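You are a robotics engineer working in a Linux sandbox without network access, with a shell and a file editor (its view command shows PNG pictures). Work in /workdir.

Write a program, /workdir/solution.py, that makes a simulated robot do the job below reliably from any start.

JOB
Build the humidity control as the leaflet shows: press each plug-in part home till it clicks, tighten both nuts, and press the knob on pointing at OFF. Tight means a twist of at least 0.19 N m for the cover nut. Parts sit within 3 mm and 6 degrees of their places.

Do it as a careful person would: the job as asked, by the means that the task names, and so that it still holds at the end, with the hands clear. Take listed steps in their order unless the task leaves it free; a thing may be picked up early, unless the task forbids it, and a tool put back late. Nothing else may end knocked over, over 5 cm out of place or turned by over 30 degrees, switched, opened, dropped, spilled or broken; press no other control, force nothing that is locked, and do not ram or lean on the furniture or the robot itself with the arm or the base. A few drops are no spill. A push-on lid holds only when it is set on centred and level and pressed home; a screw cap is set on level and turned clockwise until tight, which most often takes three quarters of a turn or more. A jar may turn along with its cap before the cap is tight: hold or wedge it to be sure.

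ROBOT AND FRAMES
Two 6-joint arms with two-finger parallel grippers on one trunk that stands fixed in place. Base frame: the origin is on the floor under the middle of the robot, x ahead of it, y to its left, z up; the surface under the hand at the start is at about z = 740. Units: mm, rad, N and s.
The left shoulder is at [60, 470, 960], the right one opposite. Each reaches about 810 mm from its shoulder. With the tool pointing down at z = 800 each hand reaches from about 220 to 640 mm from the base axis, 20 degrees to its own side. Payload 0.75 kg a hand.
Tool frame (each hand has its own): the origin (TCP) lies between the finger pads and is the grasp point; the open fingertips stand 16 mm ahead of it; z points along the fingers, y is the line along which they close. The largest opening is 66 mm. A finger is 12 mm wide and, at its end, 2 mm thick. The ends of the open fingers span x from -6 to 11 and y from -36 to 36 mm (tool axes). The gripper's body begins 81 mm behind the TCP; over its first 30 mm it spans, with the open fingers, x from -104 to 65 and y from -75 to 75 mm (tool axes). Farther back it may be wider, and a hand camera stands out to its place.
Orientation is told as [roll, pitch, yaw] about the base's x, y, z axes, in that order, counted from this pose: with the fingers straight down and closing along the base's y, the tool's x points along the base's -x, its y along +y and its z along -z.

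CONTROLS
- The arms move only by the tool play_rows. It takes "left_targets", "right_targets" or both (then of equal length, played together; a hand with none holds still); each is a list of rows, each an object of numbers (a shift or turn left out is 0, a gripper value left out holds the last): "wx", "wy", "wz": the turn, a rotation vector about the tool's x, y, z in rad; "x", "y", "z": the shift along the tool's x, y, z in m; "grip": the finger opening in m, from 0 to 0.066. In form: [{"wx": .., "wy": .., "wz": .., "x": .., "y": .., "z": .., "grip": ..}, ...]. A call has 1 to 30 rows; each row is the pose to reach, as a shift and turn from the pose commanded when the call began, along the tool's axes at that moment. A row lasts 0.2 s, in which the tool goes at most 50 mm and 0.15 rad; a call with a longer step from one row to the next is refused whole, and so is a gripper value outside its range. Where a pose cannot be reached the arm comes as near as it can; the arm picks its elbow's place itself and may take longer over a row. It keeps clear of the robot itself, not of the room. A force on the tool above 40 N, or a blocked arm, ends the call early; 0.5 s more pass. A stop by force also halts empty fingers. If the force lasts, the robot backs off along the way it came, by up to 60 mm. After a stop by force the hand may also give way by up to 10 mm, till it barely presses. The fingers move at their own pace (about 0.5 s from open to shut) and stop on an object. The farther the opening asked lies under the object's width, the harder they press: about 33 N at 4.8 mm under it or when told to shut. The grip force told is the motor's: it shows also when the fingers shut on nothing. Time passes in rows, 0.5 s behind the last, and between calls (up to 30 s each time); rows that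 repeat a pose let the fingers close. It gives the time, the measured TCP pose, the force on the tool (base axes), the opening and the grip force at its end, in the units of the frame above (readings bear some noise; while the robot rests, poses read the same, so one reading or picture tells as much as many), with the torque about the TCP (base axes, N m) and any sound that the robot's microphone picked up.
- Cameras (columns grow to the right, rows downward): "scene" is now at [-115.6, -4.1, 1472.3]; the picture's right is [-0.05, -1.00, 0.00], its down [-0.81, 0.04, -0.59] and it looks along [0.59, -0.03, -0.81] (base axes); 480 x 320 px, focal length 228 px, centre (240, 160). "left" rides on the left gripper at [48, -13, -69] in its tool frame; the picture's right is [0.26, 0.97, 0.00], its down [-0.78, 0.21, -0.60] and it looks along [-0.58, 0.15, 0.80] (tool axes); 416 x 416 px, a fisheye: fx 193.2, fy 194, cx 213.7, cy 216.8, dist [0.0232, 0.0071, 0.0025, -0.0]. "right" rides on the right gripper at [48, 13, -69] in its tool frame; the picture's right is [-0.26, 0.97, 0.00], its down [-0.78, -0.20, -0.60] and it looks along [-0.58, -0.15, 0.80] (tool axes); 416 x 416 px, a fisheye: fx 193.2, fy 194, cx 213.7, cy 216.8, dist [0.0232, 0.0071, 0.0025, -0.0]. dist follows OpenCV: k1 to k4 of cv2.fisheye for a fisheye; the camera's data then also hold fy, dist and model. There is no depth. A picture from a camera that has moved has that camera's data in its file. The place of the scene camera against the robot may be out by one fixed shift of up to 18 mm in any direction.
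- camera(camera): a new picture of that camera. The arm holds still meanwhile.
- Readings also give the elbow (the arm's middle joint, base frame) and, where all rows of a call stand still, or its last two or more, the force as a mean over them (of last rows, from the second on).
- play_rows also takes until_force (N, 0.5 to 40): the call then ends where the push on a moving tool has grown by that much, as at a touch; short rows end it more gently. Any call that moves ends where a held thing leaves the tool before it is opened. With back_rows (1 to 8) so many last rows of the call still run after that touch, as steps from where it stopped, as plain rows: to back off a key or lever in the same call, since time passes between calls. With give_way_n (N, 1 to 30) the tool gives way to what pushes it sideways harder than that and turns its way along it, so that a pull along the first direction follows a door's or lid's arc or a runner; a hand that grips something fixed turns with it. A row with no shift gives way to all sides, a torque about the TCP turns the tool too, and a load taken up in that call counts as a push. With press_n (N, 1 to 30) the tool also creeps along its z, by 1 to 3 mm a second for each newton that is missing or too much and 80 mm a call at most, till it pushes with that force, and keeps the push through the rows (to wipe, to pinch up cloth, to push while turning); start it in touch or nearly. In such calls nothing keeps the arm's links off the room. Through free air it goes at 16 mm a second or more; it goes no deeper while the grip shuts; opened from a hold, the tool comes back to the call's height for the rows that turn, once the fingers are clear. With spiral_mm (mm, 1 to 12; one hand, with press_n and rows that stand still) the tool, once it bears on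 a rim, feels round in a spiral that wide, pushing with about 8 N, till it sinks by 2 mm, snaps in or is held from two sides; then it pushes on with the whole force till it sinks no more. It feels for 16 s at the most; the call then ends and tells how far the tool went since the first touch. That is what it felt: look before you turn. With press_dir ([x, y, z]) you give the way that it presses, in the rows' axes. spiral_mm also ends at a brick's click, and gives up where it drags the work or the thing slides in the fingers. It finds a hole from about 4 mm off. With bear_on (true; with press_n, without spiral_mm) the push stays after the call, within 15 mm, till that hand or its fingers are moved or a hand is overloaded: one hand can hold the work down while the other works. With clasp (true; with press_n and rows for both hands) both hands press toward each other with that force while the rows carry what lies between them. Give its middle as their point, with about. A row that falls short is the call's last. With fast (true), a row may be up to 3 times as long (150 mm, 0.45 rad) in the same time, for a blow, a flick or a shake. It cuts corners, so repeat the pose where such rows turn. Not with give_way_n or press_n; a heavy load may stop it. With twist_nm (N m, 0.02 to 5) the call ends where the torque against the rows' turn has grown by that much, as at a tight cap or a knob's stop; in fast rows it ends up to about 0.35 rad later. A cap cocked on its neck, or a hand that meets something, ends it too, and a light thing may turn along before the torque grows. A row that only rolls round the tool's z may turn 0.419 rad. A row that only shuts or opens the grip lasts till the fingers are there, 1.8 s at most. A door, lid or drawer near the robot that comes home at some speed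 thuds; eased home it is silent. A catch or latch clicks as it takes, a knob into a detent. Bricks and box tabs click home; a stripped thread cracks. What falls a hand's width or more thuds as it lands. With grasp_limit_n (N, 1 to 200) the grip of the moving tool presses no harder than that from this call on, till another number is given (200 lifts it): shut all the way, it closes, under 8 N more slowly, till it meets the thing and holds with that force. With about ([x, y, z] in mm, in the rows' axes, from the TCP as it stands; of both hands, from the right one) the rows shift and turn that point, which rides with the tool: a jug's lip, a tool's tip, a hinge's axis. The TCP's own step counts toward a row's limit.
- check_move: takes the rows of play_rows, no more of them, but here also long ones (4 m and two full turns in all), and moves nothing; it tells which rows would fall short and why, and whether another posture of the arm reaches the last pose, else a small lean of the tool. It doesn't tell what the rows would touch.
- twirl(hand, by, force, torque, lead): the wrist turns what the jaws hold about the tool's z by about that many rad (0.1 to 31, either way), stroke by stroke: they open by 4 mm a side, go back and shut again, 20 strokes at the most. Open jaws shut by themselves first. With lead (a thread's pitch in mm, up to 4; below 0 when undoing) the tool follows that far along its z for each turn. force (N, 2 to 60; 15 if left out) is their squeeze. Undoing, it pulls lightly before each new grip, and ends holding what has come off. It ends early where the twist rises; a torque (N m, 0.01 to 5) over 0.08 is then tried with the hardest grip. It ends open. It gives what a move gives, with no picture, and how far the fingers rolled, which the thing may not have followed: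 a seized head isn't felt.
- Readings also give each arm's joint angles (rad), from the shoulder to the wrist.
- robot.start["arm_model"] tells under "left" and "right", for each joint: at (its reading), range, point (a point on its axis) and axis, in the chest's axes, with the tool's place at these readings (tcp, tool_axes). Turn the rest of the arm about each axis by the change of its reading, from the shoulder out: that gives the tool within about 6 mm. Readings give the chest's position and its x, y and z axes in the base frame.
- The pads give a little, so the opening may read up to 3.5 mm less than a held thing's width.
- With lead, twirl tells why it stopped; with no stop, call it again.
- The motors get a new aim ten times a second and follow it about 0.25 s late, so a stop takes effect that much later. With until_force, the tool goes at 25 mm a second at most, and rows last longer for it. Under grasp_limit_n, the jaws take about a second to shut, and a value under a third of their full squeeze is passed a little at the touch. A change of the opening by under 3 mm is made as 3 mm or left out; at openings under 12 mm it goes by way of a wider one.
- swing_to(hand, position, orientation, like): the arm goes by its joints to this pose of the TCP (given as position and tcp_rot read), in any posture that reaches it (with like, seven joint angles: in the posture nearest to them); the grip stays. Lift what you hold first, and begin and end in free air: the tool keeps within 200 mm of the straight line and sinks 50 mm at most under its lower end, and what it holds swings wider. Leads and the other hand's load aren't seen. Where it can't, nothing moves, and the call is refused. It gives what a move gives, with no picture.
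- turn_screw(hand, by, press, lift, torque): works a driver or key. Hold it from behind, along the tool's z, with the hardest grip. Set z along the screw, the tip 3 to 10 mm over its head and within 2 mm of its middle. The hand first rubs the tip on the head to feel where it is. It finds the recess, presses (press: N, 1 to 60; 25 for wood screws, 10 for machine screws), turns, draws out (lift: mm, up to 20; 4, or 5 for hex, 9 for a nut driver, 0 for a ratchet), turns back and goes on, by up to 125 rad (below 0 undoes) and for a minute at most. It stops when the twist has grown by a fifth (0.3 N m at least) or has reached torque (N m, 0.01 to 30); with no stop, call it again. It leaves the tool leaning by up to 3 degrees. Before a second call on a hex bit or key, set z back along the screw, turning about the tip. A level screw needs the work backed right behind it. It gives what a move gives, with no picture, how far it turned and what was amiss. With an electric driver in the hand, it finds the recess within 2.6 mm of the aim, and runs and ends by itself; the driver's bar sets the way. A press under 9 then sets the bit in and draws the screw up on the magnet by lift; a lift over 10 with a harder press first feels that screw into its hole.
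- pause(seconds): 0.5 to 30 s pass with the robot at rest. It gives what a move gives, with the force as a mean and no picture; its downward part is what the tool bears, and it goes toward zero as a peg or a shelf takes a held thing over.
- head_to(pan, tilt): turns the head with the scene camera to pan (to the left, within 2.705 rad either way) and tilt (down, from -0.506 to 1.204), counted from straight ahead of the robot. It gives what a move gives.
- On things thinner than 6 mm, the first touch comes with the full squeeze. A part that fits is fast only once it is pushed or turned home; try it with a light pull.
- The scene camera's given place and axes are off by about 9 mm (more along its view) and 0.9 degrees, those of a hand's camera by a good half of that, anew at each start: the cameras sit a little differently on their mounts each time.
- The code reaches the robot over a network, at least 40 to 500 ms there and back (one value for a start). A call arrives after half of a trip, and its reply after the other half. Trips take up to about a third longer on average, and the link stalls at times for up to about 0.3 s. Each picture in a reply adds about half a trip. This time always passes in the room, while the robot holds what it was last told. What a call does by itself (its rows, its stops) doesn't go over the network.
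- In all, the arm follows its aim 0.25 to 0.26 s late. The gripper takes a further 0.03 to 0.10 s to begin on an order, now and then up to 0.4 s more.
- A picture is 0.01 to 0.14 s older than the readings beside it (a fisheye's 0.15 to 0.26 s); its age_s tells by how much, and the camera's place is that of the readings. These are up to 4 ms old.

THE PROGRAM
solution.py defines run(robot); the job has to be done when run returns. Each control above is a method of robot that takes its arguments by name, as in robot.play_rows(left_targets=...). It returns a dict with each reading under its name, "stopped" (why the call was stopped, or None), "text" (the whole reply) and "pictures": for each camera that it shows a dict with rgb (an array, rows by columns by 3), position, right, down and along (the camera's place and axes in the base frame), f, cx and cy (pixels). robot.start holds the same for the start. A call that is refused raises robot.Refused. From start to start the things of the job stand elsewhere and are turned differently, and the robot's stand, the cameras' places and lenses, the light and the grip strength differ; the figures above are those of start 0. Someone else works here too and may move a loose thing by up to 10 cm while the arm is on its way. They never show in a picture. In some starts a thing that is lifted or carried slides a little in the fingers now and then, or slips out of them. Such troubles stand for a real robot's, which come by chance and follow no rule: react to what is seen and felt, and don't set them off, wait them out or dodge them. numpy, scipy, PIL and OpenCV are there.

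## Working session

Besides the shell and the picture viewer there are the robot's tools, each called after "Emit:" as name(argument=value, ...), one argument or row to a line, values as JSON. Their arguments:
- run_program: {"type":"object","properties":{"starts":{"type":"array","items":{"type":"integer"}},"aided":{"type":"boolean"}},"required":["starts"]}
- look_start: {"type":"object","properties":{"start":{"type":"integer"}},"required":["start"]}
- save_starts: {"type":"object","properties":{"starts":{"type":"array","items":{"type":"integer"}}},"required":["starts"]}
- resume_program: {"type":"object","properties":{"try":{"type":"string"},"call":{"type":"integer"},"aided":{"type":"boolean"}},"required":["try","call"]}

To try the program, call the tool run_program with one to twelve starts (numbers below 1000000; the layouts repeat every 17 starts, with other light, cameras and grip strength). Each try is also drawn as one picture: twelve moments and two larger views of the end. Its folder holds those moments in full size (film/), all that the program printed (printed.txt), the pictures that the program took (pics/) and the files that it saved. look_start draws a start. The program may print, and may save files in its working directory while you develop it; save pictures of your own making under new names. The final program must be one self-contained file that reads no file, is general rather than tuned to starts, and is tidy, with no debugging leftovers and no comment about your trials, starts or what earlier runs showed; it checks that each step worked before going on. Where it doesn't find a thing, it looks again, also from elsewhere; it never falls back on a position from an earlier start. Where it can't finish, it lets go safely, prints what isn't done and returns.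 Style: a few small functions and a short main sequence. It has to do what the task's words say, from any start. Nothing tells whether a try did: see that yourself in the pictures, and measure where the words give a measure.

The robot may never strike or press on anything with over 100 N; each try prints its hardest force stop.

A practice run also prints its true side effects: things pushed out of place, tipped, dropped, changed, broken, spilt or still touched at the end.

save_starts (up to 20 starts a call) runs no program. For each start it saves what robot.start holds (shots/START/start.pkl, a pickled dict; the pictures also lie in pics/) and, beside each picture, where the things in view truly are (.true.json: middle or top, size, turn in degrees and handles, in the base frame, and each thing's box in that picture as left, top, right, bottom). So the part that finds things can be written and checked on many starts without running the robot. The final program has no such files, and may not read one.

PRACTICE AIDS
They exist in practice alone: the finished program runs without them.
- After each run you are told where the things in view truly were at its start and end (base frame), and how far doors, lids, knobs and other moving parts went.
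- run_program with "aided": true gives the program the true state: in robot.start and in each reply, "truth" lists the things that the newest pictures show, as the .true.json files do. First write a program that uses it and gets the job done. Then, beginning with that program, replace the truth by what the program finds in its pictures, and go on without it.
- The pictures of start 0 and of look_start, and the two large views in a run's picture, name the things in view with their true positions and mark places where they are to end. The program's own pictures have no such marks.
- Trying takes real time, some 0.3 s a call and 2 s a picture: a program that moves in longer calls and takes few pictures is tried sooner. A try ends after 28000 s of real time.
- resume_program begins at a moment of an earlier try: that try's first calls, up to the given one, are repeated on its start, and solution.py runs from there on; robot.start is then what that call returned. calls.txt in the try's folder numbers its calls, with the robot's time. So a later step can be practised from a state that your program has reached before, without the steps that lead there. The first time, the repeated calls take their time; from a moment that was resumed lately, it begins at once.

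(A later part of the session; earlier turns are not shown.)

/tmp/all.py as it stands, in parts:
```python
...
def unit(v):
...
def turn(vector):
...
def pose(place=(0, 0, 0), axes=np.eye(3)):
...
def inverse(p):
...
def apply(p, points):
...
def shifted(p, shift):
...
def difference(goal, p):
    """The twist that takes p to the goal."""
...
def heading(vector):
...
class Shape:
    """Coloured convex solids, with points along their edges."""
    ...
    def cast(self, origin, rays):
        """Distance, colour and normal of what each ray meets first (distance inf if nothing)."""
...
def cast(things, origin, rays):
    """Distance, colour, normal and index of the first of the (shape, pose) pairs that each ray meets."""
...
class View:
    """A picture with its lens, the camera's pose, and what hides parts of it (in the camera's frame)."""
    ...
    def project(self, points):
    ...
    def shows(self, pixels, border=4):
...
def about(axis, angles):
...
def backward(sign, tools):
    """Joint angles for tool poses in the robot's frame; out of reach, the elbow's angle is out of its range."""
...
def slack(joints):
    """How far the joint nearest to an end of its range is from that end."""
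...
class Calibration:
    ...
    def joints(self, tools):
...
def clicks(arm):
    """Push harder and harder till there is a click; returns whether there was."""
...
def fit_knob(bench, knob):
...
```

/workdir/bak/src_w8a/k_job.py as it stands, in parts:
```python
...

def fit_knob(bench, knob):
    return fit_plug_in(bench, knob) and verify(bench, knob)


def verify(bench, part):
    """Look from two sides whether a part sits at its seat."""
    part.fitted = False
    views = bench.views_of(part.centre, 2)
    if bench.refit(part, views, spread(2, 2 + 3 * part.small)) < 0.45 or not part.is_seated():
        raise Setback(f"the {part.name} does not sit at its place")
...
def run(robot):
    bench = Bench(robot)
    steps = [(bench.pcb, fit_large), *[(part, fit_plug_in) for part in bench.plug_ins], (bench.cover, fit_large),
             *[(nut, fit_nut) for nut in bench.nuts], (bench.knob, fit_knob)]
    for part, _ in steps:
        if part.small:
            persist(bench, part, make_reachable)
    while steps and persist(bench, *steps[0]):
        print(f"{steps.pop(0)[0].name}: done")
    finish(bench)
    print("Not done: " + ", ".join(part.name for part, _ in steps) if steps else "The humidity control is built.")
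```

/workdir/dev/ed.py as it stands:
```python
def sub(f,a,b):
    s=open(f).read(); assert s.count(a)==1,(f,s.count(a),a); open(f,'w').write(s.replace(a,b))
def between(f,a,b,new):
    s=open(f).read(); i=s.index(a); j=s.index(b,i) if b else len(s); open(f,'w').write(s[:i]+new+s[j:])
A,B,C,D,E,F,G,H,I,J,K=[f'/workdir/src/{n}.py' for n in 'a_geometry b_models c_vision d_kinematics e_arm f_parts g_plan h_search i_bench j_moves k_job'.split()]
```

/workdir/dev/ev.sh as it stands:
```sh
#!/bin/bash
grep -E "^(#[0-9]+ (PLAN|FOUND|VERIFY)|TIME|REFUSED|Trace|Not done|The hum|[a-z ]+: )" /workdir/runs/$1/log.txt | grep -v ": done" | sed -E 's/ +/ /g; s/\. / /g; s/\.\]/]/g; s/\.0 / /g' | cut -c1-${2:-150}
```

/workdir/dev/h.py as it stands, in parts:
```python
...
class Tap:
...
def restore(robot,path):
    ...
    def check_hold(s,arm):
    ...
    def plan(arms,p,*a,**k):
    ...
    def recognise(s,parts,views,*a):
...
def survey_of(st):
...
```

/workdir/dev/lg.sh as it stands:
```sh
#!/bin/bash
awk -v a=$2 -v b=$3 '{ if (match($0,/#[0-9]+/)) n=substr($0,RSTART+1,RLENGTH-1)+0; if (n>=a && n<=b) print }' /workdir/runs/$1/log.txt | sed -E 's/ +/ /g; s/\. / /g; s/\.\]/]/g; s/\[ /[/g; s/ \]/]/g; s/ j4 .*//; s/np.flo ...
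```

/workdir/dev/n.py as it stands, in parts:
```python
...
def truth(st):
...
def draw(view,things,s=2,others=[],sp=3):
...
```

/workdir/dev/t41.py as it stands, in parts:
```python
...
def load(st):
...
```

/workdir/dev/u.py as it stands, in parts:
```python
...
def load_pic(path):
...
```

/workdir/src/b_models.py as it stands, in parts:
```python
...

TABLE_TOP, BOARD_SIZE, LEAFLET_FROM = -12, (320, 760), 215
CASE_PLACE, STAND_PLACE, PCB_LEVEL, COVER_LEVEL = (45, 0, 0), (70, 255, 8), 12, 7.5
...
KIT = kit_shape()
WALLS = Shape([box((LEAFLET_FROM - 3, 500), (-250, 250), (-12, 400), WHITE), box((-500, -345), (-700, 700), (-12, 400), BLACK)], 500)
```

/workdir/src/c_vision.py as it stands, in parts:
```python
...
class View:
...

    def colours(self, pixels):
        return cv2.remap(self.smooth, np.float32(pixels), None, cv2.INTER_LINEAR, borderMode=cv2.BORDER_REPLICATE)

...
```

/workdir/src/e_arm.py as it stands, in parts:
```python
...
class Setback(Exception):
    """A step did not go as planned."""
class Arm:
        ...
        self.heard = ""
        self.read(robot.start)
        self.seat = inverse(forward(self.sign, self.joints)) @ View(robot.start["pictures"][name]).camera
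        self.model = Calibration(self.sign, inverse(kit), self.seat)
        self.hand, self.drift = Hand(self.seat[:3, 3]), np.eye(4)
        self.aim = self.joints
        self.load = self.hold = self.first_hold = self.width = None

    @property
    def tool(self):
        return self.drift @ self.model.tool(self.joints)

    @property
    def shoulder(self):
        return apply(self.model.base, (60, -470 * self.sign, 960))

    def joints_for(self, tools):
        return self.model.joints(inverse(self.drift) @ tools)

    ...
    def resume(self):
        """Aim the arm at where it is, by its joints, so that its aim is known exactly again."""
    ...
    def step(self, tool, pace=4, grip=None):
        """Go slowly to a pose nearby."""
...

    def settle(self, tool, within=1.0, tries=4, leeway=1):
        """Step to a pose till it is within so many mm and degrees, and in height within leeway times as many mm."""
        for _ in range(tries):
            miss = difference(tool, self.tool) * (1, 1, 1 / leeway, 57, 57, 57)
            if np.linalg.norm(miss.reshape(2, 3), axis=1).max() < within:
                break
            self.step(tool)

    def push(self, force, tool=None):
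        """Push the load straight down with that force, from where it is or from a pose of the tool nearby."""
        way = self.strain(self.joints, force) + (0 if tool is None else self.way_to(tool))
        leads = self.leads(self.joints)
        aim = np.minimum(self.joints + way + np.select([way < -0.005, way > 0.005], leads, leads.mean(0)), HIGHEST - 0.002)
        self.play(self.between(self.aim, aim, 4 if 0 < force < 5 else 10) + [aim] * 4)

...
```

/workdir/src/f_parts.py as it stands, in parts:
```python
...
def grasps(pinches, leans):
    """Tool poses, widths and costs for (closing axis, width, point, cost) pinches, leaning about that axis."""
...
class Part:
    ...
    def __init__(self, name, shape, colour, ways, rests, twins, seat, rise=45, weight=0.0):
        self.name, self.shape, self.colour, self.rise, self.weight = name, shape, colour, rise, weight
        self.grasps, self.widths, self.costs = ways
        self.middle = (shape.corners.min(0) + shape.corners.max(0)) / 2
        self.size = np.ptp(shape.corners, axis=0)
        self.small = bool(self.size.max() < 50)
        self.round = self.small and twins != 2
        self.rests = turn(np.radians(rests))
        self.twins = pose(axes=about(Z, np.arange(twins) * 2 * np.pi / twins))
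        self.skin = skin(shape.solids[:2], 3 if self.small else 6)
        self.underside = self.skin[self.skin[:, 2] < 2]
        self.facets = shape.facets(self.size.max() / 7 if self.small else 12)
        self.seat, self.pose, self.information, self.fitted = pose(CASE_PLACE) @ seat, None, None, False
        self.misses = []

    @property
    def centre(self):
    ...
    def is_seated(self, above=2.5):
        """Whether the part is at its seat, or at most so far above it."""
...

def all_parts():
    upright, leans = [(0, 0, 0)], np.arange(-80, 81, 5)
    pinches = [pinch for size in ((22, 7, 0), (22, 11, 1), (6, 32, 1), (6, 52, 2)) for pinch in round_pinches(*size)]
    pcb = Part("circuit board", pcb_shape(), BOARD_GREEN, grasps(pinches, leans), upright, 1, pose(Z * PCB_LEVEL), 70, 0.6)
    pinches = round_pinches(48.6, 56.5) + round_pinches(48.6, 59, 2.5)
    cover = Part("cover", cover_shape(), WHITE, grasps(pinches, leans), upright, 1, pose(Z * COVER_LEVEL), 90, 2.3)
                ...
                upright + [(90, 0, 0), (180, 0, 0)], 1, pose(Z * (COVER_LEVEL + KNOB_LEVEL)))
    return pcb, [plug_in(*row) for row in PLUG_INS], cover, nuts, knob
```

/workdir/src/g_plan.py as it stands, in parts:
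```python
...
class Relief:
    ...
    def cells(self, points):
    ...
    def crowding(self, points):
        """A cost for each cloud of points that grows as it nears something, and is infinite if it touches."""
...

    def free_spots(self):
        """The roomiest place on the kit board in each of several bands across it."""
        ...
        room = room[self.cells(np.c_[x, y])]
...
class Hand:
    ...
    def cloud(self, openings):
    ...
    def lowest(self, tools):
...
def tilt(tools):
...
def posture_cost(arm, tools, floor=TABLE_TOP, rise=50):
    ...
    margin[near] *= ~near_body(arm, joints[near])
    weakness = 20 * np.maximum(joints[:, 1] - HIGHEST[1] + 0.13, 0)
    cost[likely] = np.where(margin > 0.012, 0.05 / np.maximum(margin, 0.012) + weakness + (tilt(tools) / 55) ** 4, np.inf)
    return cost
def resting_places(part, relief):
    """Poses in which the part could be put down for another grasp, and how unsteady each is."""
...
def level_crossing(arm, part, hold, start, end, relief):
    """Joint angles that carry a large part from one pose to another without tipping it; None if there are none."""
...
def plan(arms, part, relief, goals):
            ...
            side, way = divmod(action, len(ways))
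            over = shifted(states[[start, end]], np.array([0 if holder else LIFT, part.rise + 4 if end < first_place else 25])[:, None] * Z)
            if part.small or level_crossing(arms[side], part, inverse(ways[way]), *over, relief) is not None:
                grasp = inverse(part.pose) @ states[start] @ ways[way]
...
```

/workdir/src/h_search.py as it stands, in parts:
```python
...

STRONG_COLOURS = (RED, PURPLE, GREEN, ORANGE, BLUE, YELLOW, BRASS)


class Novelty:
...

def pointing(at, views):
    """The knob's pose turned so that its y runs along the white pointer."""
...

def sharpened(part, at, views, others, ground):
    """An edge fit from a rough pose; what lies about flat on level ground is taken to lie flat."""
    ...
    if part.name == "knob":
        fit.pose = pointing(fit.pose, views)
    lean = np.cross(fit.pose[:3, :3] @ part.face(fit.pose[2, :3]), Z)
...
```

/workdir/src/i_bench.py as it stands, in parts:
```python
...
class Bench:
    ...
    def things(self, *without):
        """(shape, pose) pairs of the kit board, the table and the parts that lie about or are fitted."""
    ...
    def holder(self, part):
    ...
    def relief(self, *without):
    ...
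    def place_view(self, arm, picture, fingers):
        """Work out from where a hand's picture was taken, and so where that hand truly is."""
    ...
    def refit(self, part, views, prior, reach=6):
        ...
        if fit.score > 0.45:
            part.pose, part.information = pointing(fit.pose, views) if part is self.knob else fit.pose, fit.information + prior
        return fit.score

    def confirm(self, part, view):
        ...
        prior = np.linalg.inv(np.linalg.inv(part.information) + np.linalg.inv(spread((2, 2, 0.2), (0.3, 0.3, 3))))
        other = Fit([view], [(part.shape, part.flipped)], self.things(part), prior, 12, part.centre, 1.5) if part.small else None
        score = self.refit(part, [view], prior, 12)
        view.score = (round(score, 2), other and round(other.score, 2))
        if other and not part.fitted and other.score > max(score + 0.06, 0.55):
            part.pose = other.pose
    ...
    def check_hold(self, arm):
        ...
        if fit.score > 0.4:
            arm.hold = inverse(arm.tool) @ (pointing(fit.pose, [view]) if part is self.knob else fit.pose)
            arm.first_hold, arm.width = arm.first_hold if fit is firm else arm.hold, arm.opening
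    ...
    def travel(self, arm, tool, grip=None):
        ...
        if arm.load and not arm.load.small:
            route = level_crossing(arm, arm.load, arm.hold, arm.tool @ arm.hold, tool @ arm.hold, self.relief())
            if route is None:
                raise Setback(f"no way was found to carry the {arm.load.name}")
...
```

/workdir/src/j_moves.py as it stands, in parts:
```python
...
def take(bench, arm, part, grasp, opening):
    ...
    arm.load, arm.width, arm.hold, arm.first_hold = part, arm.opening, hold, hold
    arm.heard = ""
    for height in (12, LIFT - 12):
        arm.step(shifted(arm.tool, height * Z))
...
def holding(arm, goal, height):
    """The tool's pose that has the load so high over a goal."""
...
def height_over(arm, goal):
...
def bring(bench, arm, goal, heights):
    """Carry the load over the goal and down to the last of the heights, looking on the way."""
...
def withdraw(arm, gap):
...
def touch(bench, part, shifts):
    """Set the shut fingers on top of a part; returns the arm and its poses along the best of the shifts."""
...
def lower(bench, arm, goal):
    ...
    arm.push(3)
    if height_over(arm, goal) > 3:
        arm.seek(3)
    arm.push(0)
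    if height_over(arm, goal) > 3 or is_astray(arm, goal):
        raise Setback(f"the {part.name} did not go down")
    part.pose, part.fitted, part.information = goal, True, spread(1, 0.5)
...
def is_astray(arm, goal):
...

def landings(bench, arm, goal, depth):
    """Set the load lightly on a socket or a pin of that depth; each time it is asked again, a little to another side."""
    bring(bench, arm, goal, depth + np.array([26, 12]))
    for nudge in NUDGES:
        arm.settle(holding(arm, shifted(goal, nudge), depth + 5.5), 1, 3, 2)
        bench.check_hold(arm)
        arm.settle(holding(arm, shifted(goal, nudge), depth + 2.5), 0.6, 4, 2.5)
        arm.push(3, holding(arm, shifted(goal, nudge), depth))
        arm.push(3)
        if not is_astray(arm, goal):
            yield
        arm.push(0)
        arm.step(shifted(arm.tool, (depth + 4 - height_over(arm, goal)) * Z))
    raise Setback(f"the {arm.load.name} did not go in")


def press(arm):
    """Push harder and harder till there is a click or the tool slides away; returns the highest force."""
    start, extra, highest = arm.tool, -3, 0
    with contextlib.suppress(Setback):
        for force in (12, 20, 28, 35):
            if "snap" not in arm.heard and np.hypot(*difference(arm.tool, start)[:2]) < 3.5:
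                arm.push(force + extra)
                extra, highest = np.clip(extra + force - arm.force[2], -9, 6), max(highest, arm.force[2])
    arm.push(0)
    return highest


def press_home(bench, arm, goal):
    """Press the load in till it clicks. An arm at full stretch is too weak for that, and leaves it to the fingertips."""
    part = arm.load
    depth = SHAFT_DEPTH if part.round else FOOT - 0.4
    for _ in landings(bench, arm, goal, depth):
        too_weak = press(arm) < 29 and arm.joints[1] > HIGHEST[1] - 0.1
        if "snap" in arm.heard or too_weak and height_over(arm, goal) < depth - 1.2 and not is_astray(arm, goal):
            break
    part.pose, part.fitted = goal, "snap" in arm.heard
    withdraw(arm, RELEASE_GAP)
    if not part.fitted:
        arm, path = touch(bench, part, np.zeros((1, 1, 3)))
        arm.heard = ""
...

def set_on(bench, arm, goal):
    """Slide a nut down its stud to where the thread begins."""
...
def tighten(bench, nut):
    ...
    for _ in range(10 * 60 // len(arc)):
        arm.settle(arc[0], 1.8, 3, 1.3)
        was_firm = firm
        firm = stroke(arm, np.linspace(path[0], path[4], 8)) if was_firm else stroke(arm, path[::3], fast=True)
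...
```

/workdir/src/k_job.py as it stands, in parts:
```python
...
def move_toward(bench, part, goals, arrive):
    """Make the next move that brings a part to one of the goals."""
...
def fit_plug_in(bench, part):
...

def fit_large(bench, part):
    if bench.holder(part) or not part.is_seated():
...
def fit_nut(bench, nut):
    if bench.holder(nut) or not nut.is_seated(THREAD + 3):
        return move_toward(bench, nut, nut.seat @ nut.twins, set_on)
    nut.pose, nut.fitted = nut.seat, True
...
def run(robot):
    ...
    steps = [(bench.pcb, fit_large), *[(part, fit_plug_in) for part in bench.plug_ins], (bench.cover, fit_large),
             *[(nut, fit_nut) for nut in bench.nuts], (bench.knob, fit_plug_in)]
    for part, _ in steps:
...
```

```bash
cd /workdir/dev; cp -r ../src ../bak/src_w9a; cat > /tmp/e1.py <<'EOF'
from ed import *
# ---- A: the knob
between(H,'def pointing(at, views):','def sharpened(','''def pointer_light(at, views):
    """The knob's pose turned to the brightest bar on its top, how much that stands out, and the views that face it."""
    top = apply(at, KNOB_HEIGHT * Z)
    facing = [view for view in views if at[:3, 2] @ unit(view.camera[:3, 3] - top) > 0.45 and view.sees(top)]
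    if not facing:
        return at, None, facing
    poses = at @ pose(axes=about(Z, np.radians(np.arange(0, 360, 2))))
    bars = apply(poses, [(x, y, KNOB_HEIGHT + 0.6) for x in (-0.5, 0, 0.5) for y in range(5, 13)])
    light = np.mean([np.log(view.colours(view.project(bars)).sum(2) + 1).mean(1) for view in facing], 0)
    return poses[light.argmax()], np.exp(light.max() - np.median(light)), facing


def pointing(knob, at, views):
    """The knob's pose, turned over if the white pointer shows on its other face, and with its y along the pointer."""
    options = [pointer_light(option, views) for option in (at, knob.flipped(at))]
    at, contrast, facing = max(options, key=lambda option: option[1] or POINTER_CONTRAST)
    if not facing or contrast < POINTER_CONTRAST:
        return at
    across, along = np.mgrid[-3:3.1:0.25, 5:13.1:0.5]
    strip = np.stack([across, along, 0 * along + KNOB_HEIGHT + 0.6], -1)
    lights = np.array([view.colours(view.project(apply(at, strip))).sum(2) for view in facing])
    lights = np.maximum(lights - (lights.max(1, keepdims=True) + lights.min(1, keepdims=True)) / 2, 1e-3)
    slopes = [np.polyfit(along[0], np.average(across, 0, light), 1, w=light.max(0))[0] for light in lights]
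    return at @ pose(axes=turn(-Z * np.arctan(np.average(slopes, weights=lights.sum((1, 2))))))


''')
sub(H,'STRONG_COLOURS = (RED, PURPLE, GREEN, ORANGE, BLUE, YELLOW, BRASS)\n','STRONG_COLOURS = (RED, PURPLE, GREEN, ORANGE, BLUE, YELLOW, BRASS)\nPOINTER_CONTRAST = 1.4\n')
sub(H,'fit.pose = pointing(fit.pose, views)','fit.pose = pointing(part, fit.pose, views)')
sub(C,'''    def colours(self, pixels):''','''    def sees(self, point):
        """Whether a point is in the picture, and not behind the fingers."""
        pixel = self.project(point[None])
        return self.shows(pixel, 10)[0] and self.cast([], pixel)[0][0] > np.linalg.norm(point - self.camera[:3, 3]) - 2

    def colours(self, pixels):''')
sub(F,'''    @property
    def flipped(self):
        return self.pose @ pose(''','''    def flipped(self, at):
        return at @ pose(''')
sub(I,'''            part.pose, part.information = pointing(fit.pose, views) if part is self.knob else fit.pose, fit.information + prior
''','''            part.pose = pointing(part, fit.pose, views) if part is self.knob else fit.pose
            part.information = fit.information + prior
''')
sub(I,'''        other = Fit([view], [(part.shape, part.flipped)], self.things(part), prior, 12, part.centre, 1.5) if part.small else None
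''','''        other = None
        if part.small and not part.fitted and part is not self.knob:
            other = Fit([view], [(part.shape, part.flipped(part.pose))], self.things(part), prior, 12, part.centre, 1.5)
''')
sub(I,"if other and not part.fitted and other.score","if other and other.score")
sub(I,"(pointing(fit.pose, [view]) if part is self.knob else fit.pose)","(pointing(part, fit.pose, [view]) if part is self.knob else fit.pose)")
sub(F,'''    return pcb, [plug_in''','''    knob.costs += 4 * (knob.grasps[:, 2, :3] @ unit(np.array([44, 0, -74])) < 0.55)  # the camera has to see the pointer
    cover.underside = ceiling(cover.underside)
    return pcb, [plug_in''')
# ---- B: the cover is hollow
sub(F,'''def all_parts():''','''def ceiling(points):
    """Points under the cover, raised to its inside and left out where it has holes."""
    inside = np.all(np.abs(points[:, :2]) < (64, 99), 1, keepdims=True)
    from_holes = np.hypot(points[:, :1], points[:, 1:2] - (0, *STUDS)).min(1)
    return (points + inside * Z * (COVER_TOP - 3))[from_holes > 8]


def all_parts():''')
sub(G,'''    def free_spots(self):''','''    def headroom(self, part, at):
        """How far a part has to go straight up to be clear of all that is under it or in it."""
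        points = apply(at, part.skin)
        return max(np.max(self.layers[self.cells(points)][:, -2] - points[:, 2]) + 4, 0)

    def free_spots(self):''')
sub(G,'''            over = shifted(states[[start, end]], np.array([0 if holder else LIFT, part.rise + 4 if end < first_place else 25])[:, None] * Z)
''','''            rises = max(relief.headroom(part, states[start]), 0 if holder else LIFT), part.rise + 4 if end < first_place else 25
            over = shifted(states[[start, end]], np.outer(rises, Z))
''')
sub(I,'''            route = level_crossing(arm, arm.load, arm.hold, arm.tool @ arm.hold, tool @ arm.hold, self.relief())
''','''            relief = self.relief()
            start = shifted(arm.tool, relief.headroom(arm.load, arm.tool @ arm.hold) * Z)
            arm.settle(start, 2, 2, 3)
            route = level_crossing(arm, arm.load, arm.hold, start @ arm.hold, tool @ arm.hold, relief)
''')
# ---- G: elbow
sub(G,'''    weakness = 20 * np.maximum(joints[:, 1] - HIGHEST[1] + 0.13, 0)
''','''    weakness = 20 * np.maximum(joints[:, 1] - HIGHEST[1] + 0.13, 0) + 12 * np.maximum(0.85 - joints[:, 2], 0)
''')
# ---- E: settle
between(E,'    def settle(','    def push(','''    def settle(self, tool, within=1.0, tries=4, leeway=1):
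        """Step to a pose till it is within so many mm and degrees, and in height within leeway times as many mm.
        Returns whether it came close."""
        for steps in range(tries + 3):
            miss = difference(tool, self.tool) * (1, 1, 1 / leeway, 57, 57, 57)
            error = np.linalg.norm(miss.reshape(2, 3), axis=1).max() / within
            blocked = steps and miss[2] < 0 and self.force[2] > 14
            if error < (1 if steps < tries else 2.5) or blocked or steps == tries + 2:
                return error < 3.5
            self.step(tool)

''')
# ---- F
sub(J,"    if height_over(arm, goal) > 3 or is_astray(arm, goal):\n        raise","    if height_over(arm, goal) > 3:\n        raise")
# ---- D, H
between(J,'def landings(','def set_on(','''def landings(bench, arm, goal, depth):
    """Set the load lightly on a socket or a pin of that depth; each time it is asked again, a little to another side."""
    bring(bench, arm, goal, depth + np.array([26, 12]))
    strays = 0
    for nudge in NUDGES:
        arm.settle(holding(arm, shifted(goal, nudge), depth + 5.5), 1, 3, 2)
        bench.check_hold(arm)
        arm.settle(holding(arm, shifted(goal, nudge), depth + 2.5), 0.6, 4, 2.5)
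        if not is_astray(arm, goal):
            arm.push(3, holding(arm, shifted(goal, nudge), depth))
            arm.push(3)
        if is_astray(arm, goal):
            strays += 1
        else:
            yield
        arm.push(0)
        arm.step(shifted(arm.tool, (depth + 4 - height_over(arm, goal)) * Z))
        if strays > 2:
            break
    raise Setback(f"the {arm.load.name} did not go in")


def press(arm, rim=np.inf):
    """Push harder and harder till there is a click, or the tool slides away or stands firm above the level of a rim.
    Returns the highest force."""
    start, extra, highest = arm.tool, -3, 0
    try:
        for force in (12, 20, 28, 35):
            went = difference(arm.tool, start)
            if "snap" in arm.heard or np.hypot(*went[:2]) > 3.5 or force > 20 and went[2] > -0.5 and arm.tool[2, 3] > rim:
                break
            arm.push(force + extra)
            extra, highest = np.clip(extra + force - arm.force[2], -9, 6), max(highest, arm.force[2])
    except Setback:
        arm.resume()
    arm.push(0)
    return highest


def press_home(bench, arm, goal):
    """Press the load in till it clicks. An arm at full stretch is too weak for that, and leaves it to the fingertips."""
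    part = arm.load
    depth = SHAFT_DEPTH if part.round else FOOT - 0.4
    for attempt, _ in enumerate(landings(bench, arm, goal, depth)):
        stretched = arm.joints[1] > HIGHEST[1] - 0.1
        force = press(arm, np.inf if stretched or attempt > 2 else holding(arm, goal, depth - 2.1)[2, 3])
        if "snap" in arm.heard or stretched and force < 29 and height_over(arm, goal) < depth - 1.2 and not is_astray(arm, goal):
            break
    part.pose, part.fitted = goal, "snap" in arm.heard
    withdraw(arm, RELEASE_GAP)
    if not part.fitted:
        arm, path = touch(bench, part, np.zeros((1, 1, 3)))
        arm.heard = ""
        press(arm)
        part.fitted = "snap" in arm.heard
        arm.step(shifted(path[0], 25 * Z))
    if not part.fitted:
        raise Setback(f"the {part.name} did not click")


''')
# ---- C
sub(K,'''    if bench.holder(nut) or not nut.is_seated(THREAD + 3):
''','''    on_stud = np.hypot(*(nut.centre - nut.seat[:3, 3])[:2]) < 7 and nut.centre[2] < STUD_TOP + 3.5
    if bench.holder(nut) or not on_stud:
''')
sub(J,'''        arm.settle(arc[0], 1.8, 3, 1.3)
        was_firm''','''        if not arm.settle(arc[0], 1.5, 3, 1.5):
            continue
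        was_firm''')
sub(K,'''def fit_large(bench, part):''','''def fit_knob(bench, knob):
    """The knob goes on from an upright pose alone, in which its pointer has been seen well."""
    if knob.fitted or (knob.taken_from if bench.holder(knob) else knob.pose)[2, 2] > 0.9:
        return fit_plug_in(bench, knob)
    places = resting_places(knob, bench.relief(knob))[0]
    move_toward(bench, knob, places[places[:, 2, 2] > 0.9], put_down)


def fit_large(bench, part):''')
sub(K,"(bench.knob, fit_plug_in)]","(bench.knob, fit_knob)]")
sub(J,'''    arm.heard = ""
    for height in (12, LIFT - 12):''','''    arm.heard, part.taken_from = "", part.pose
    for height in (12, LIFT - 12):''')
sub(F,"        self.misses = []\n","        self.misses, self.taken_from = [], None\n")
EOF
PYTHONPATH=. python /tmp/e1.py; grep -n "knob" ../runs/038_start14/log.txt | cut -c1-200; grep -n "knob" ../runs/038_start113/log.txt | cut -c1-200; ls t6*.py; cat t69.py t68.py 2>/dev/null
```

```text
14:#46 PLAN knob left [-89. -31.   9.] tilts 41.0 52.0 pinch [ 0.  0. 11.] [-0.7  0.7  0. ] cam up -0.7 o 40 sl 0.47 [-50. 286.  16.]
816:#1353 PLAN knob right [-89. -31.   9.] tilts 49.0 42.0 pinch [ 0.  0. 11.] [-0.3  1.   0. ] cam up -0.6 o 40 sl 0.32 [ -36. -155.   16.]
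817: #1357 confirm knob (np.float64(0.76), np.float64(0.59)) True [ 1.2  0.2 -0.1 -1.5  2.1 -1.8]
821:#1365 PLAN knob right held tilts 46.0 41.0 pinch [-0.  0. 11.] [-0.3  1.  -0. ] cam up -0.6 o 40 sl 0.32 [ -36. -155.   16.]
828: #1381 confirm knob (np.float64(0.79), np.float64(0.62)) True [-3.6 -3.   0.4 -0.3 -0.6 -1.6]
829:#1381 PLAN knob right [ -47. -153.   16.] tilts 51.0 40.0 pinch [ 0.  0. 11.] [ 0.5 -0.9  0. ] cam up 0.6 o 40 sl 0.34 True
830: #1386 confirm knob (np.float64(0.73), np.float64(0.87)) True [-16.4   9.9  -0.2 -48.2 -76.4 155.6]
831:#1386 PLAN knob right [ -46. -153.   16.] tilts 41.0 60.0 pinch [ 0. -0. 11.] [ 0.  1. -0.] cam up -0.9 o 40 sl 0.14 True
832: #1390 confirm knob (np.float64(0.83), np.float64(0.84)) True [ 0.7 -0.1  0.3  0.1  0.1  1.1]
836:#1398 PLAN knob right held tilts 41.0 62.0 pinch [ 1.  0. 11.] [-0.  1. -0.] cam up -0.9 o 40 sl 0.13 True
850:TIME 2481 CK knob call 1421
851:knob: done
852:#1430 VERIFY knob [-0.2 -0.7 -0.8 -4.4  0.8 51.4]
853:The knob is on, but it may not point at OFF.
14:#46 PLAN knob right [-74.   7.  10.] tilts 40.0 40.0 pinch [-0.  0. 11.] [-0.3  1.  -0. ] cam up -0.6 o 40 sl 0.25 True
818:#1478 PLAN knob right [-74.   7.  10.] tilts 40.0 40.0 pinch [-0.  0. 11.] [-0.3  1.  -0. ] cam up -0.6 o 40 sl 0.24 True
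819: #1481 confirm knob (np.float64(0.74), np.float64(0.73)) True [-0.7 -1.  -0.5  0.3  0.1  0.2]
823:#1488 PLAN knob right held tilts 40.0 42.0 pinch [-2. -0. 11.] [-0.3  1.  -0. ] cam up -0.7 o 39 sl 0.26 True
837:TIME 2288 CK knob call 1510
838:knob: done
839:#1517 VERIFY knob [ 0.  -0.9 -0.  -2.9 -2.6  8.2]
840:The knob is on, but it may not point at OFF.
t6.py
t60.py
t61.py
t62.py
t63.py
t64.py
t65.py
t66.py
t67.py
```

```bash
cd /workdir/dev; export OMP_NUM_THREADS=1 OPENBLAS_NUM_THREADS=1; cat > t71.py <<'EOF'
from h import *
for st in map(int,sys.argv[1:]):
    try: b,V=survey_of(st)
    except IndexError: print(st,'none'); continue
    t=truth(st)['control knob'][0]
    b.recognise([b.cover],V); b.recognise([b.knob],V); p=b.knob
    if p.pose is None: print(st,'not found'); continue
    out=[[None if (c:=pointer_light(at,[v])[1]) is None else round(float(c),2) for v in V] for at in (p.pose,p.flipped(p.pose))]
    print(st,'truth tilt',t['tilt'],'yaw',t['yaw'],'found up',p.pose[2,2].round(2),'yaw',np.degrees(heading(p.pose[:3,1])).round(),[[c for c in o if c] for o in out])
EOF
python t71.py 0 1 2 3 4 5 6 7 8 > /tmp/o1 2>&1 & python t71.py 9 10 11 12 13 14 15 16 > /tmp/o2 2>&1; wait; cat /tmp/o1 /tmp/o2
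```

```text
0 truth tilt 0 yaw -96.0 found up 1.0 yaw 84.0 [[2.68, 2.23, 2.01, 2.57, 2.0], []]
1 truth tilt 0 yaw -20.0 found up 1.0 yaw 160.0 [[2.83, 2.54, 2.13, 2.52, 1.76, 1.88], []]
2 truth tilt 0 yaw -20.0 found up 1.0 yaw 159.0 [[2.62, 2.26, 1.91, 2.47, 1.94], []]
3 truth tilt 0 yaw 171.0 found up 1.0 yaw -10.0 [[2.66, 2.38, 2.01, 2.31, 2.15, 1.92], []]
4 truth tilt 0 yaw -20.0 found up 1.0 yaw 160.0 [[3.0, 2.5, 2.09, 2.5, 1.99, 1.89], []]
5 truth tilt 0 yaw 106.0 found up 1.0 yaw -73.0 [[2.7, 2.46, 1.96, 2.61, 2.3], []]
6 truth tilt 0 yaw -20.0 found up 1.0 yaw 160.0 [[2.45, 2.22, 2.12, 2.31, 2.1, 1.81], []]
7 truth tilt 0 yaw -85.0 found up 1.0 yaw 94.0 [[2.83, 2.7, 2.25, 2.73, 2.48, 2.18], []]
8 truth tilt 0 yaw -54.0 found up 1.0 yaw 125.0 [[2.76, 2.48, 2.02, 2.39, 2.01, 1.84], []]
9 truth tilt 0 yaw 101.0 found up 1.0 yaw -79.0 [[2.96, 2.11, 2.65, 2.26, 1.96], []]
10 truth tilt 0 yaw 75.0 found up 1.0 yaw -105.0 [[2.56, 2.29, 2.09, 2.55, 2.12, 1.89], []]
11 truth tilt 0 yaw -24.0 found up 1.0 yaw 156.0 [[2.95, 2.6, 2.26, 2.77, 2.39, 2.07], []]
12 truth tilt 0 yaw -20.0 found up 1.0 yaw 159.0 [[2.83, 1.81, 2.3, 1.96, 1.82], []]
13 truth tilt 0 yaw -21.0 found up 1.0 yaw 159.0 [[2.57, 1.8, 2.58, 2.22, 1.92], []]
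14 truth tilt 0 yaw 1.0 found up 1.0 yaw -179.0 [[2.75, 2.12, 2.77, 2.26, 1.88], []]
15 truth tilt 0 yaw -20.0 found up 1.0 yaw 160.0 [[2.63, 2.17, 2.24, 1.97, 1.81], []]
16 truth tilt 0 yaw -20.0 found up 1.0 yaw 160.0 [[3.06, 2.2, 2.53, 2.01], []]
```

```bash
cd /workdir/dev; export OMP_NUM_THREADS=1 OPENBLAS_NUM_THREADS=1; cat > /tmp/e2.py <<'EOF'
from ed import *
sub(H,'''    return poses[light.argmax()], np.exp(light.max() - np.median(light)), facing
''','''    light -= np.maximum(np.roll(light, 14), np.roll(light, -14))
    return poses[light.argmax()], np.exp(light.max()), facing
''')
sub(H,"POINTER_CONTRAST = 1.4","POINTER_CONTRAST = 1.3")
EOF
PYTHONPATH=. python /tmp/e2.py; cat > t72.py <<'EOF'
from h import *
R=type('R',(),dict(start=None,Refused=Exception))()
b,_=restore(R,'038_start115/ck_grey_plug.pkl'); p=b.cover; last=shifted(p.pose,(0,0,0)); p.pose=None
V=[]
for n in sys.argv[1:]:
    pic=load_pic(f'/workdir/runs/038_start115/pics/{n}'); arm=b.arms[0] if 'left' in n else b.arms[1]
    arm.joints=backward(arm.sign,View(pic).camera@inverse(arm.seat)); arm.opening=66
    v=b.place_view(arm,pic,False); V.append(v); print(n,v.placed)
last=pose((90,-20,40),turn(Z*np.radians(-60)))
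t=time.time(); b.recognise([p],[v for v in V if v.placed],last); print(time.time()-t, None if p.pose is None else (p.centre,180-tilt(p.pose)))
if p.pose is not None:
    cv2.imwrite('/workdir/v/a.png',np.hstack([draw(v,[(p.shape,p.pose)],1) for v in V])[:,:,::-1])
    t=time.time(); r=plan(b.arms,p,b.relief(p),p.seat@p.twins); print(time.time()-t, r and (r[0].name,tilt(p.pose@r[1]),apply(r[1],PINCH),r[2],r[4]), b.relief(p).headroom(p,p.pose))
else: cv2.imwrite('/workdir/v/a.png',np.hstack([v.rgb for v in V])[:,:,::-1])
EOF
python t72.py 872_right 876_right 880_left & python t71.py 0 1 2 3 9 12; wait
```

```text
0 truth tilt 0 yaw -96.0 found up 1.0 yaw 84.0 [[2.36, 2.02, 1.72, 2.36, 1.61], []]
1 truth tilt 0 yaw -20.0 found up 1.0 yaw 160.0 [[2.39, 2.04, 1.58, 2.26, 1.64, 1.7], []]
2 truth tilt 0 yaw -20.0 found up 1.0 yaw 159.0 [[2.07, 1.69, 1.36, 2.27, 1.79], []]
3 truth tilt 0 yaw 171.0 found up 1.0 yaw -10.0 [[2.2, 1.91, 1.57, 1.86, 1.81, 1.6], []]
9 truth tilt 0 yaw 101.0 found up 1.0 yaw -79.0 [[2.83, 1.96, 2.47, 2.14, 1.8], []]
12 truth tilt 0 yaw -20.0 found up 1.0 yaw 159.0 [[2.46, 1.48, 1.9, 1.63, 1.49], []]Traceback (most recent call last):
  File "/workdir/dev/t72.py", line 6, in <module>
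    pic=load_pic(f'/workdir/runs/038_start115/pics/{n}'); arm=b.arms[0] if 'left' in n else b.arms[1]
  File "/workdir/dev/u.py", line 4, in load_pic
    p=json.load(open(path.replace('.png','.json')))
                ~~~~^^^^^^^^^^^^^^^^^^^^^^^^^^^^^^
FileNotFoundError: [Errno 2] No such file or directory: '/workdir/runs/038_start115/pics/872_right'
```

View /workdir/v/a.png

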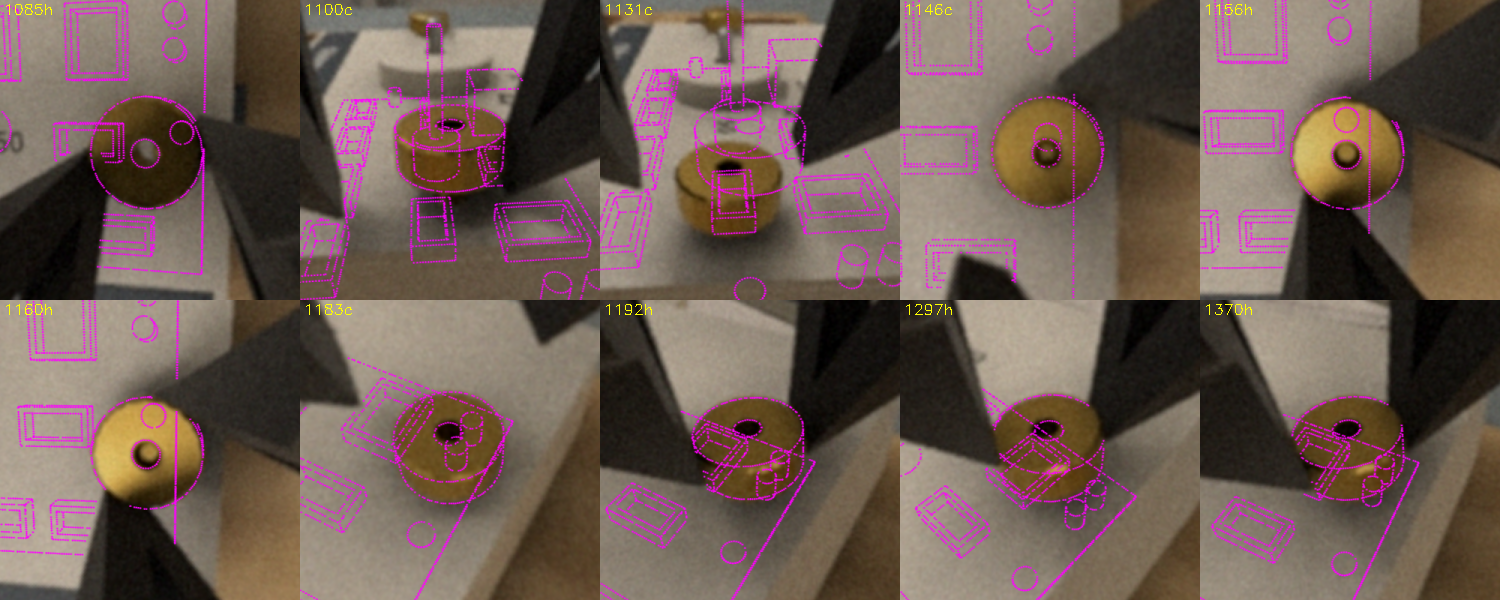

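```bash
cd /workdir/dev; export OMP_NUM_THREADS=1 OPENBLAS_NUM_THREADS=1; sed -i 's/POINTER_CONTRAST = 1.3/POINTER_CONTRAST = 1.2/' ../src/h_search.py; python t72.py 872_right.png 876_right.png 880_left.png
```

```text
872_right.png True
876_right.png False
880_left.png True
2.455566167831421 (array([100.07, -20.  ,  53.94]), np.float64(17.55434586043654))
2.0054244995117188 ('left', np.float64(48.8988355016197), array([-0.,  0., 59.]), np.float64(57.6), np.True_) 392.24709117335016
```

View /workdir/v/a.png

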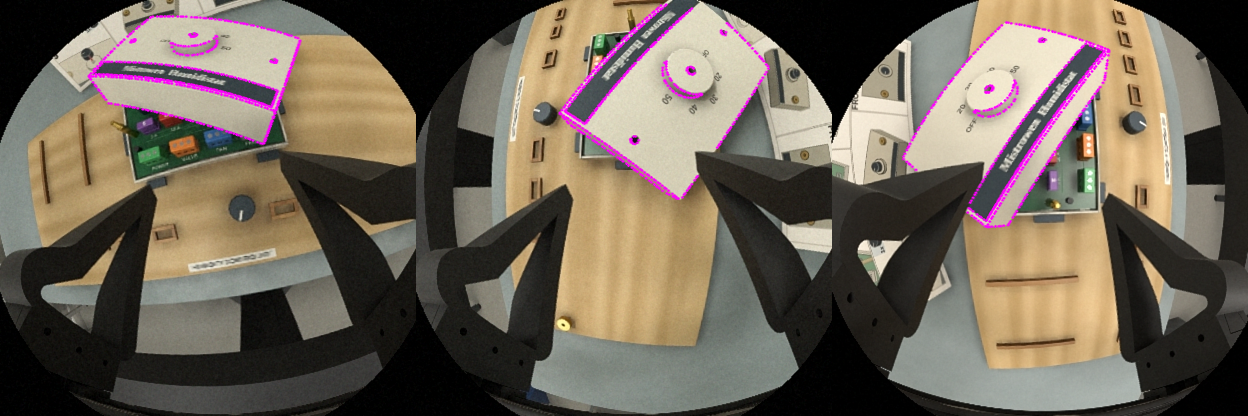

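```bash
cd /workdir/dev; export OMP_NUM_THREADS=1 OPENBLAS_NUM_THREADS=1; cat > /tmp/e3.py <<'EOF'
from ed import *
sub(G,'''        return max(np.max(self.layers[self.cells(points)][:, -2] - points[:, 2]) + 4, 0)
''','''        heights = self.layers[self.cells(points)][:, -2]
        return np.max(heights + 4 - points[:, 2], where=heights < WALL_HEIGHT, initial=0)
''')
sub(B,"WALLS = Shape([box((LEAFLET_FROM - 3, 500), (-250, 250), (-12, 400), WHITE), box((-500, -345), (-700, 700), (-12, 400), BLACK)], 500)",
"""WALLS = Shape([box((LEAFLET_FROM - 3, 500), (-250, 250), (TABLE_TOP, WALL_HEIGHT), WHITE),
               box((-500, -345), (-700, 700), (TABLE_TOP, WALL_HEIGHT), BLACK)], 500)""")
sub(B,"TABLE_TOP, BOARD_SIZE, LEAFLET_FROM = -12, (320, 760), 215","TABLE_TOP, BOARD_SIZE, LEAFLET_FROM, WALL_HEIGHT = -12, (320, 760), 215, 400")
EOF
PYTHONPATH=. python /tmp/e3.py; python t72.py 872_right.png 876_right.png 880_left.png; cat t41.py
```

```text
872_right.png True
876_right.png False
880_left.png True
2.5396924018859863 (array([100.07, -20.  ,  53.94]), np.float64(17.55434586043654))
1.2331416606903076 ('left', np.float64(32.60055452779537), array([-0.,  0., 59.]), np.float64(57.6), np.True_) 53.31368746032972
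from h import *
def load(st):
    b,V=survey_of(st); P=pickle.load(open(f'poses_{st}.pkl','rb'))
    for p in b.parts:
        if p.name in P: p.pose,p.information=P[p.name]
    for a in b.arms: a.load=None
    if st==0: b.nuts[0].pose=b.nuts[0].flipped
    return b
def goals_of(b,p): return p.seat@p.twins
def job(st):
    cv2.setNumThreads(1); b=load(st); out=f'{st}: '; t=time.time()
    for p in b.parts[1:]:
        G=goals_of(b,p); s=''; worst=0
        for k in range(5):
            r=b.relief(p); m=plan(b.arms,p,r,G)
            if m is None: s+=' NONE'; worst=99; break
            arm,g,o,to,ok=m
            c=[posture_cost(arm,(x@g)[None],rise=35)[0] for x in(p.pose,to)]+[r.crowding(apply(p.pose@g,arm.hand.cloud(o)))]
            worst=max(worst,max(c[:2])/2,max(c[2:])/2.5); s+=f' {arm.name[0]}{tilt(p.pose@g):.0f}>{tilt(to@g):.0f}({",".join("%.0f"%x for x in c)})'; p.pose=to
            if ok: break
        p.pose=G[0]
        if worst>1.01 or k>1: out+=p.name+s+'; '
        elif k: out+=p.name[:3]+'+ '
    return out+f'{time.time()-t:.0f}s'
if __name__=='__main__':
    from multiprocessing import Pool
    for o in Pool(2).imap(job,[int(a) for a in sys.argv[1:]] or range(17)): print(o)
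```

```bash
cd /workdir/dev; export OMP_NUM_THREADS=1 OPENBLAS_NUM_THREADS=1; sed -i 's/b.nuts\[0\].flipped$/b.nuts[0].flipped(b.nuts[0].pose)/; s/if worst>1.01 or k>1/if worst>1.6 or k>1/' t41.py; time python t41.py
```

```text
0: second relay l45>45(1,5,0); orange plug r35>55(0,4,2); cover r53>50(1,3,0); lef+ 26s
1: sen+ fir+ sec+ 28s
2: red+ purple fuse l30>60(0,3,0); fir+ sec+ 26s
3: red+ sen+ first relay l55>35(2,0,0) r15>15(0,0,0) r30>60(0,6,0); second relay l45>45(1,1,1) r35>35(0,3,0); gre+ ora+ left nut r60>60(2,4,0); kno+ 35s
4: red fuse l45>45(1,4,0); fir+ sec+ 24s
5: red+ sen+ first relay l45>45(1,1,0) r60>60(2,6,0); sec+ gre+ kno+ 31s
6: red+ second relay l35>56(0,inf,0); orange plug r45>45(1,5,0); cov+ 27s
7: pur+ sensor l30>60(0,5,0); fir+ second relay l40>50(0,1,0) r30>60(0,4,0); gre+ ora+ cov+ lef+ 34s
8: red fuse l25>33(0,0,6) l45>45(1,1,0); sen+ fir+ 31s
9: pur+ sec+ gre+ orange plug r40>50(1,4,1); left nut r50>50(1,4,0); 30s
10: sen+ first relay l35>55(0,5,0); sec+ kno+ 25s
11: red fuse l35>56(4,1,0); pur+ sen+ first relay l45>45(1,1,0) r60>60(2,7,0); sec+ gre+ blu+ 36s
12: 20s
13: second relay l15>45(0,5,0); gre+ cov+ 25s
14: sensor l25>65(1,4,1); sec+ 24s
15: circuit board l60>60(2,6,0); red fuse NONE; pur+ sen+ fir+ sec+ 25s
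16: fir+ 21s
real	4m2.343s
user	7m47.864s
sys	0m1.321s
```

```bash
cd /workdir/dev; export OMP_NUM_THREADS=1 OPENBLAS_NUM_THREADS=1; python - <<'EOF'
from h import *
T=truth(15)
for n,ts in T.items():
    for t in ts: print(n,t['centre'],t.get('yaw'),t.get('tilt'))
EOF
ls ../runs | grep -E "start(15|32|49|66|83|100|117)$"; ls ../shots | head -30; for r in $(ls ../runs | grep -E "start(15|32)$" | tail -3); do echo $r; ./ev.sh $r | head -12; done
```

```text
circuit board [590.0, 145.0, 796.0] -90.0 0
control cover [590.0, -365.0, 783.0] -90.0 0
plug-in relay [496.0, 176.0, 763.0] 116.0 90
plug-in relay [496.0, 287.0, 757.0] 112.0 90
purple fuse [548.0, 25.0, 756.0] -134.0 90
red fuse [657.0, -58.0, 756.0] 9.0 90
humidity sensor [473.0, 10.0, 759.0] 58.0 90
green terminal plug [401.0, -334.0, 758.0] 111.0 90
orange terminal plug [381.0, -179.0, 758.0] -132.0 90
blue terminal plug [451.0, -352.0, 758.0] -4.0 90
grey terminal plug [381.0, -256.0, 758.0] 19.0 90
cover nut [465.0, -402.0, 758.0] 127.0 0
cover nut [438.0, -477.0, 758.0] 162.0 0
control knob [425.0, -110.0, 762.0] -20.0 0
control kit board [520.0, -110.0, 750.0] -90.0 0
control case [565.0, -110.0, 787.0] -90.0 0
007_start15
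008_start15
034_start32
0
1
10
1000
11
12
13
14
15
16
17
2
20
3
34
4
5
6
7
8
9
007_start15
008_start15
034_start32
#46 FOUND 14 views [('cover', [70.0, -255.0, 31.0])]
#46 FOUND 14 views []
#46 PLAN red fuse NONE [137 53 4]
#46 PLAN red fuse NONE [137 53 4]
#69 FOUND 3 views [('red fuse', [137.0, 53.0, 4.0])]
#69 PLAN red fuse NONE [137 53 4]
#69 PLAN red fuse NONE [137 53 4]
#93 FOUND 3 views [('red fuse', [137.0, 53.0, 4.0])]
#93 PLAN red fuse NONE [137 53 4]
#93 PLAN red fuse NONE [137 53 4]
#117 FOUND 3 views [('red fuse', [137.0, 53.0, 4.0])]
#117 PLAN red fuse NONE [137 53 4]grep: /workdir/runs/007_start15/log.txt: No such file or directory
grep: /workdir/runs/008_start15/log.txt: No such file or directory
```

Emit:
look_start(
  start=15,
)

```text
time: 0.0
left_position: [347.2, 55.7, 961.5]
left_tcp_rot: [0.014, 0.009, -0.002]
left_contact_force: [0.1, -1.2, -0.8]
left_wrist_torque: [0.02, 0.0, -0.01]
left_opening: 66.0
left_gripper_force: 0.0
left_joint angles: [0.965, 0.553, 0.0, 1.094, 0.0, 1.511, 0.962]
left_elbow: [179.1, 299.0, 1184.0]
right_position: [369.6, -193.3, 1020.2]
right_tcp_rot: [-0.009, 0.011, 0.005]
right_contact_force: [0.2, 0.4, 0.0]
right_wrist_torque: [0.0, -0.03, 0.02]
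right_opening: 66.0
right_gripper_force: 0.0
right_joint angles: [0.73, 0.202, 0.0, 1.442, 0.002, 1.511, 0.723]
right_elbow: [149.1, -391.0, 1242.0]
chest position: [0.1, 0.3, 960.0]
chest axes: [[1.0, 0.0004, 0.0], [-0.0004, 1.0, 0.0], [0.0, 0.0, 1.0]]
head pan, tilt: [0.07, 0.78]
pictures: runs/042_start15/pics/000_scene.png, runs/042_start15/pics/000_right.png, runs/042_start15/pics/000_left.png
```

View /workdir/runs/042_start15/pics/000_scene.png

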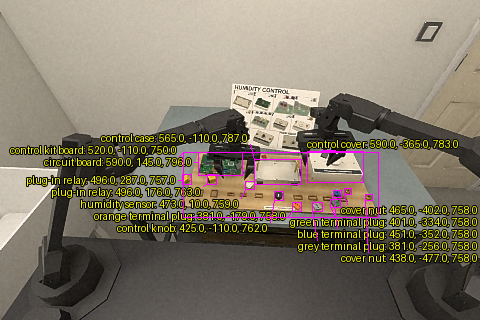

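```bash
cd /workdir/dev; export OMP_NUM_THREADS=1 OPENBLAS_NUM_THREADS=1; cat > t73.py <<'EOF'
from t41 import *
b=load(15); p=b.plug_ins[0]; print(p.centre, p.pose[:3,:3])
for a in b.arms: print(a.name,a.shoulder,np.linalg.norm(a.shoulder-p.centre), a.model.offsets)
# the nearest the shut fingers can come, by direction
rel=b.relief(p)
for a in b.arms:
    ax=(about(Z,np.radians(np.arange(0,360,5)))[:,None,None]@about(Y,np.pi-np.radians(np.arange(0,86,3)))[:,None]@about(Z,np.radians(np.arange(0,360,15)))).reshape(-1,3,3)
    top=np.r_[p.centre[:2],9]
    tools=pose(top-ax@np.array([3.7,0,15]),ax)
    q=a.model.joints(tools); s=slack(q); low=a.hand.lowest(tools)
    ok=np.flatnonzero((s>0)&(low>-12))
    cr=np.array([rel.crowding(apply(shifted(tools[i],2*Z),a.hand.cloud(0))) for i in ok])
    good=ok[np.isfinite(cr)] if len(ok) else ok
    print(a.name,len(ok),len(good))
    for i in good[np.argsort(-s[good])][:6]: print('  ',tilt(tools[i]).round(),np.degrees(heading(tools[i,:3,2])).round(),tools[i,2,:2].round(2),q[i],s[i].round(3))
EOF
python t73.py
```

```text
[136.81  53.12   4.17] [[-0.    0.99  0.15]
 [-0.    0.15 -0.99]
 [-1.   -0.    0.  ]]
left [-449.82  582.08  203.69] 814.7033587415906 [-0.   -0.01  0.01  0.04  0.04  0.  ]
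right [-469.95 -357.76  204.58] 759.6991289945895 [ 0.    0.01 -0.01 -0.04 -0.04 -0.04]
left 0 0
right 441 180
   51.0 30.0 [-0.75  0.2 ] [ 0.61  1.14  0.88 -0.24  0.29  0.63] 0.085
   51.0 30.0 [-0.67  0.39] [ 0.6   1.14  0.88 -0.23  0.28  0.88] 0.085
   51.0 30.0 [-0.78  0.  ] [ 0.61  1.14  0.88 -0.24  0.29  0.37] 0.085
   51.0 40.0 [-0.75 -0.2 ] [ 0.56  1.14  0.88  0.45  0.3  -0.7 ] 0.083
   51.0 40.0 [-0.78  0.  ] [ 0.56  1.14  0.87  0.45  0.31 -0.44] 0.082
   51.0 40.0 [-0.75  0.2 ] [ 0.55  1.14  0.87  0.46  0.31 -0.19] 0.081
```

```bash
cd /workdir/dev; ./lg.sh 034_start32 46 70 220; sed -n 46,62p ../runs/034_start32/calls.txt; ls ../runs/034_start32 | head -30
```

```text
#46 FOUND 14 views [('cover', [70.0, -255.0, 31.0])]
#46 FOUND 14 views []
#46 PLAN red fuse NONE [137 53 4]
#46 PLAN red fuse NONE [137 53 4]
 #54 settled in 4 [2.3 1.1 6.1 1.8 -0.1 -1.4]
#69 FOUND 3 views [('red fuse', [137.0, 53.0, 4.0])]
#69 PLAN red fuse NONE [137 53 4]
#69 PLAN red fuse NONE [137 53 4]
46 98.5 s camera
47 133.4 s play_rows
48 135.1 s play_rows
49 135.6 s camera
50 137.9 s play_rows
51 139.4 s play_rows
52 140.9 s play_rows
53 142.5 s play_rows
54 144.2 s play_rows
55 150.2 s play_rows
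56 151.3 s swing_to
57 153.2 s play_rows
58 155.2 s play_rows
59 157.7 s play_rows
60 158.8 s play_rows
61 159.3 s camera
62 165.4 s play_rows
calls.txt
ck_circuit_board.pkl
ck_ready.pkl
film
film.png
log.txt
my_1011c.png
my_1019h.png
pics
printed.txt
solution.py
```

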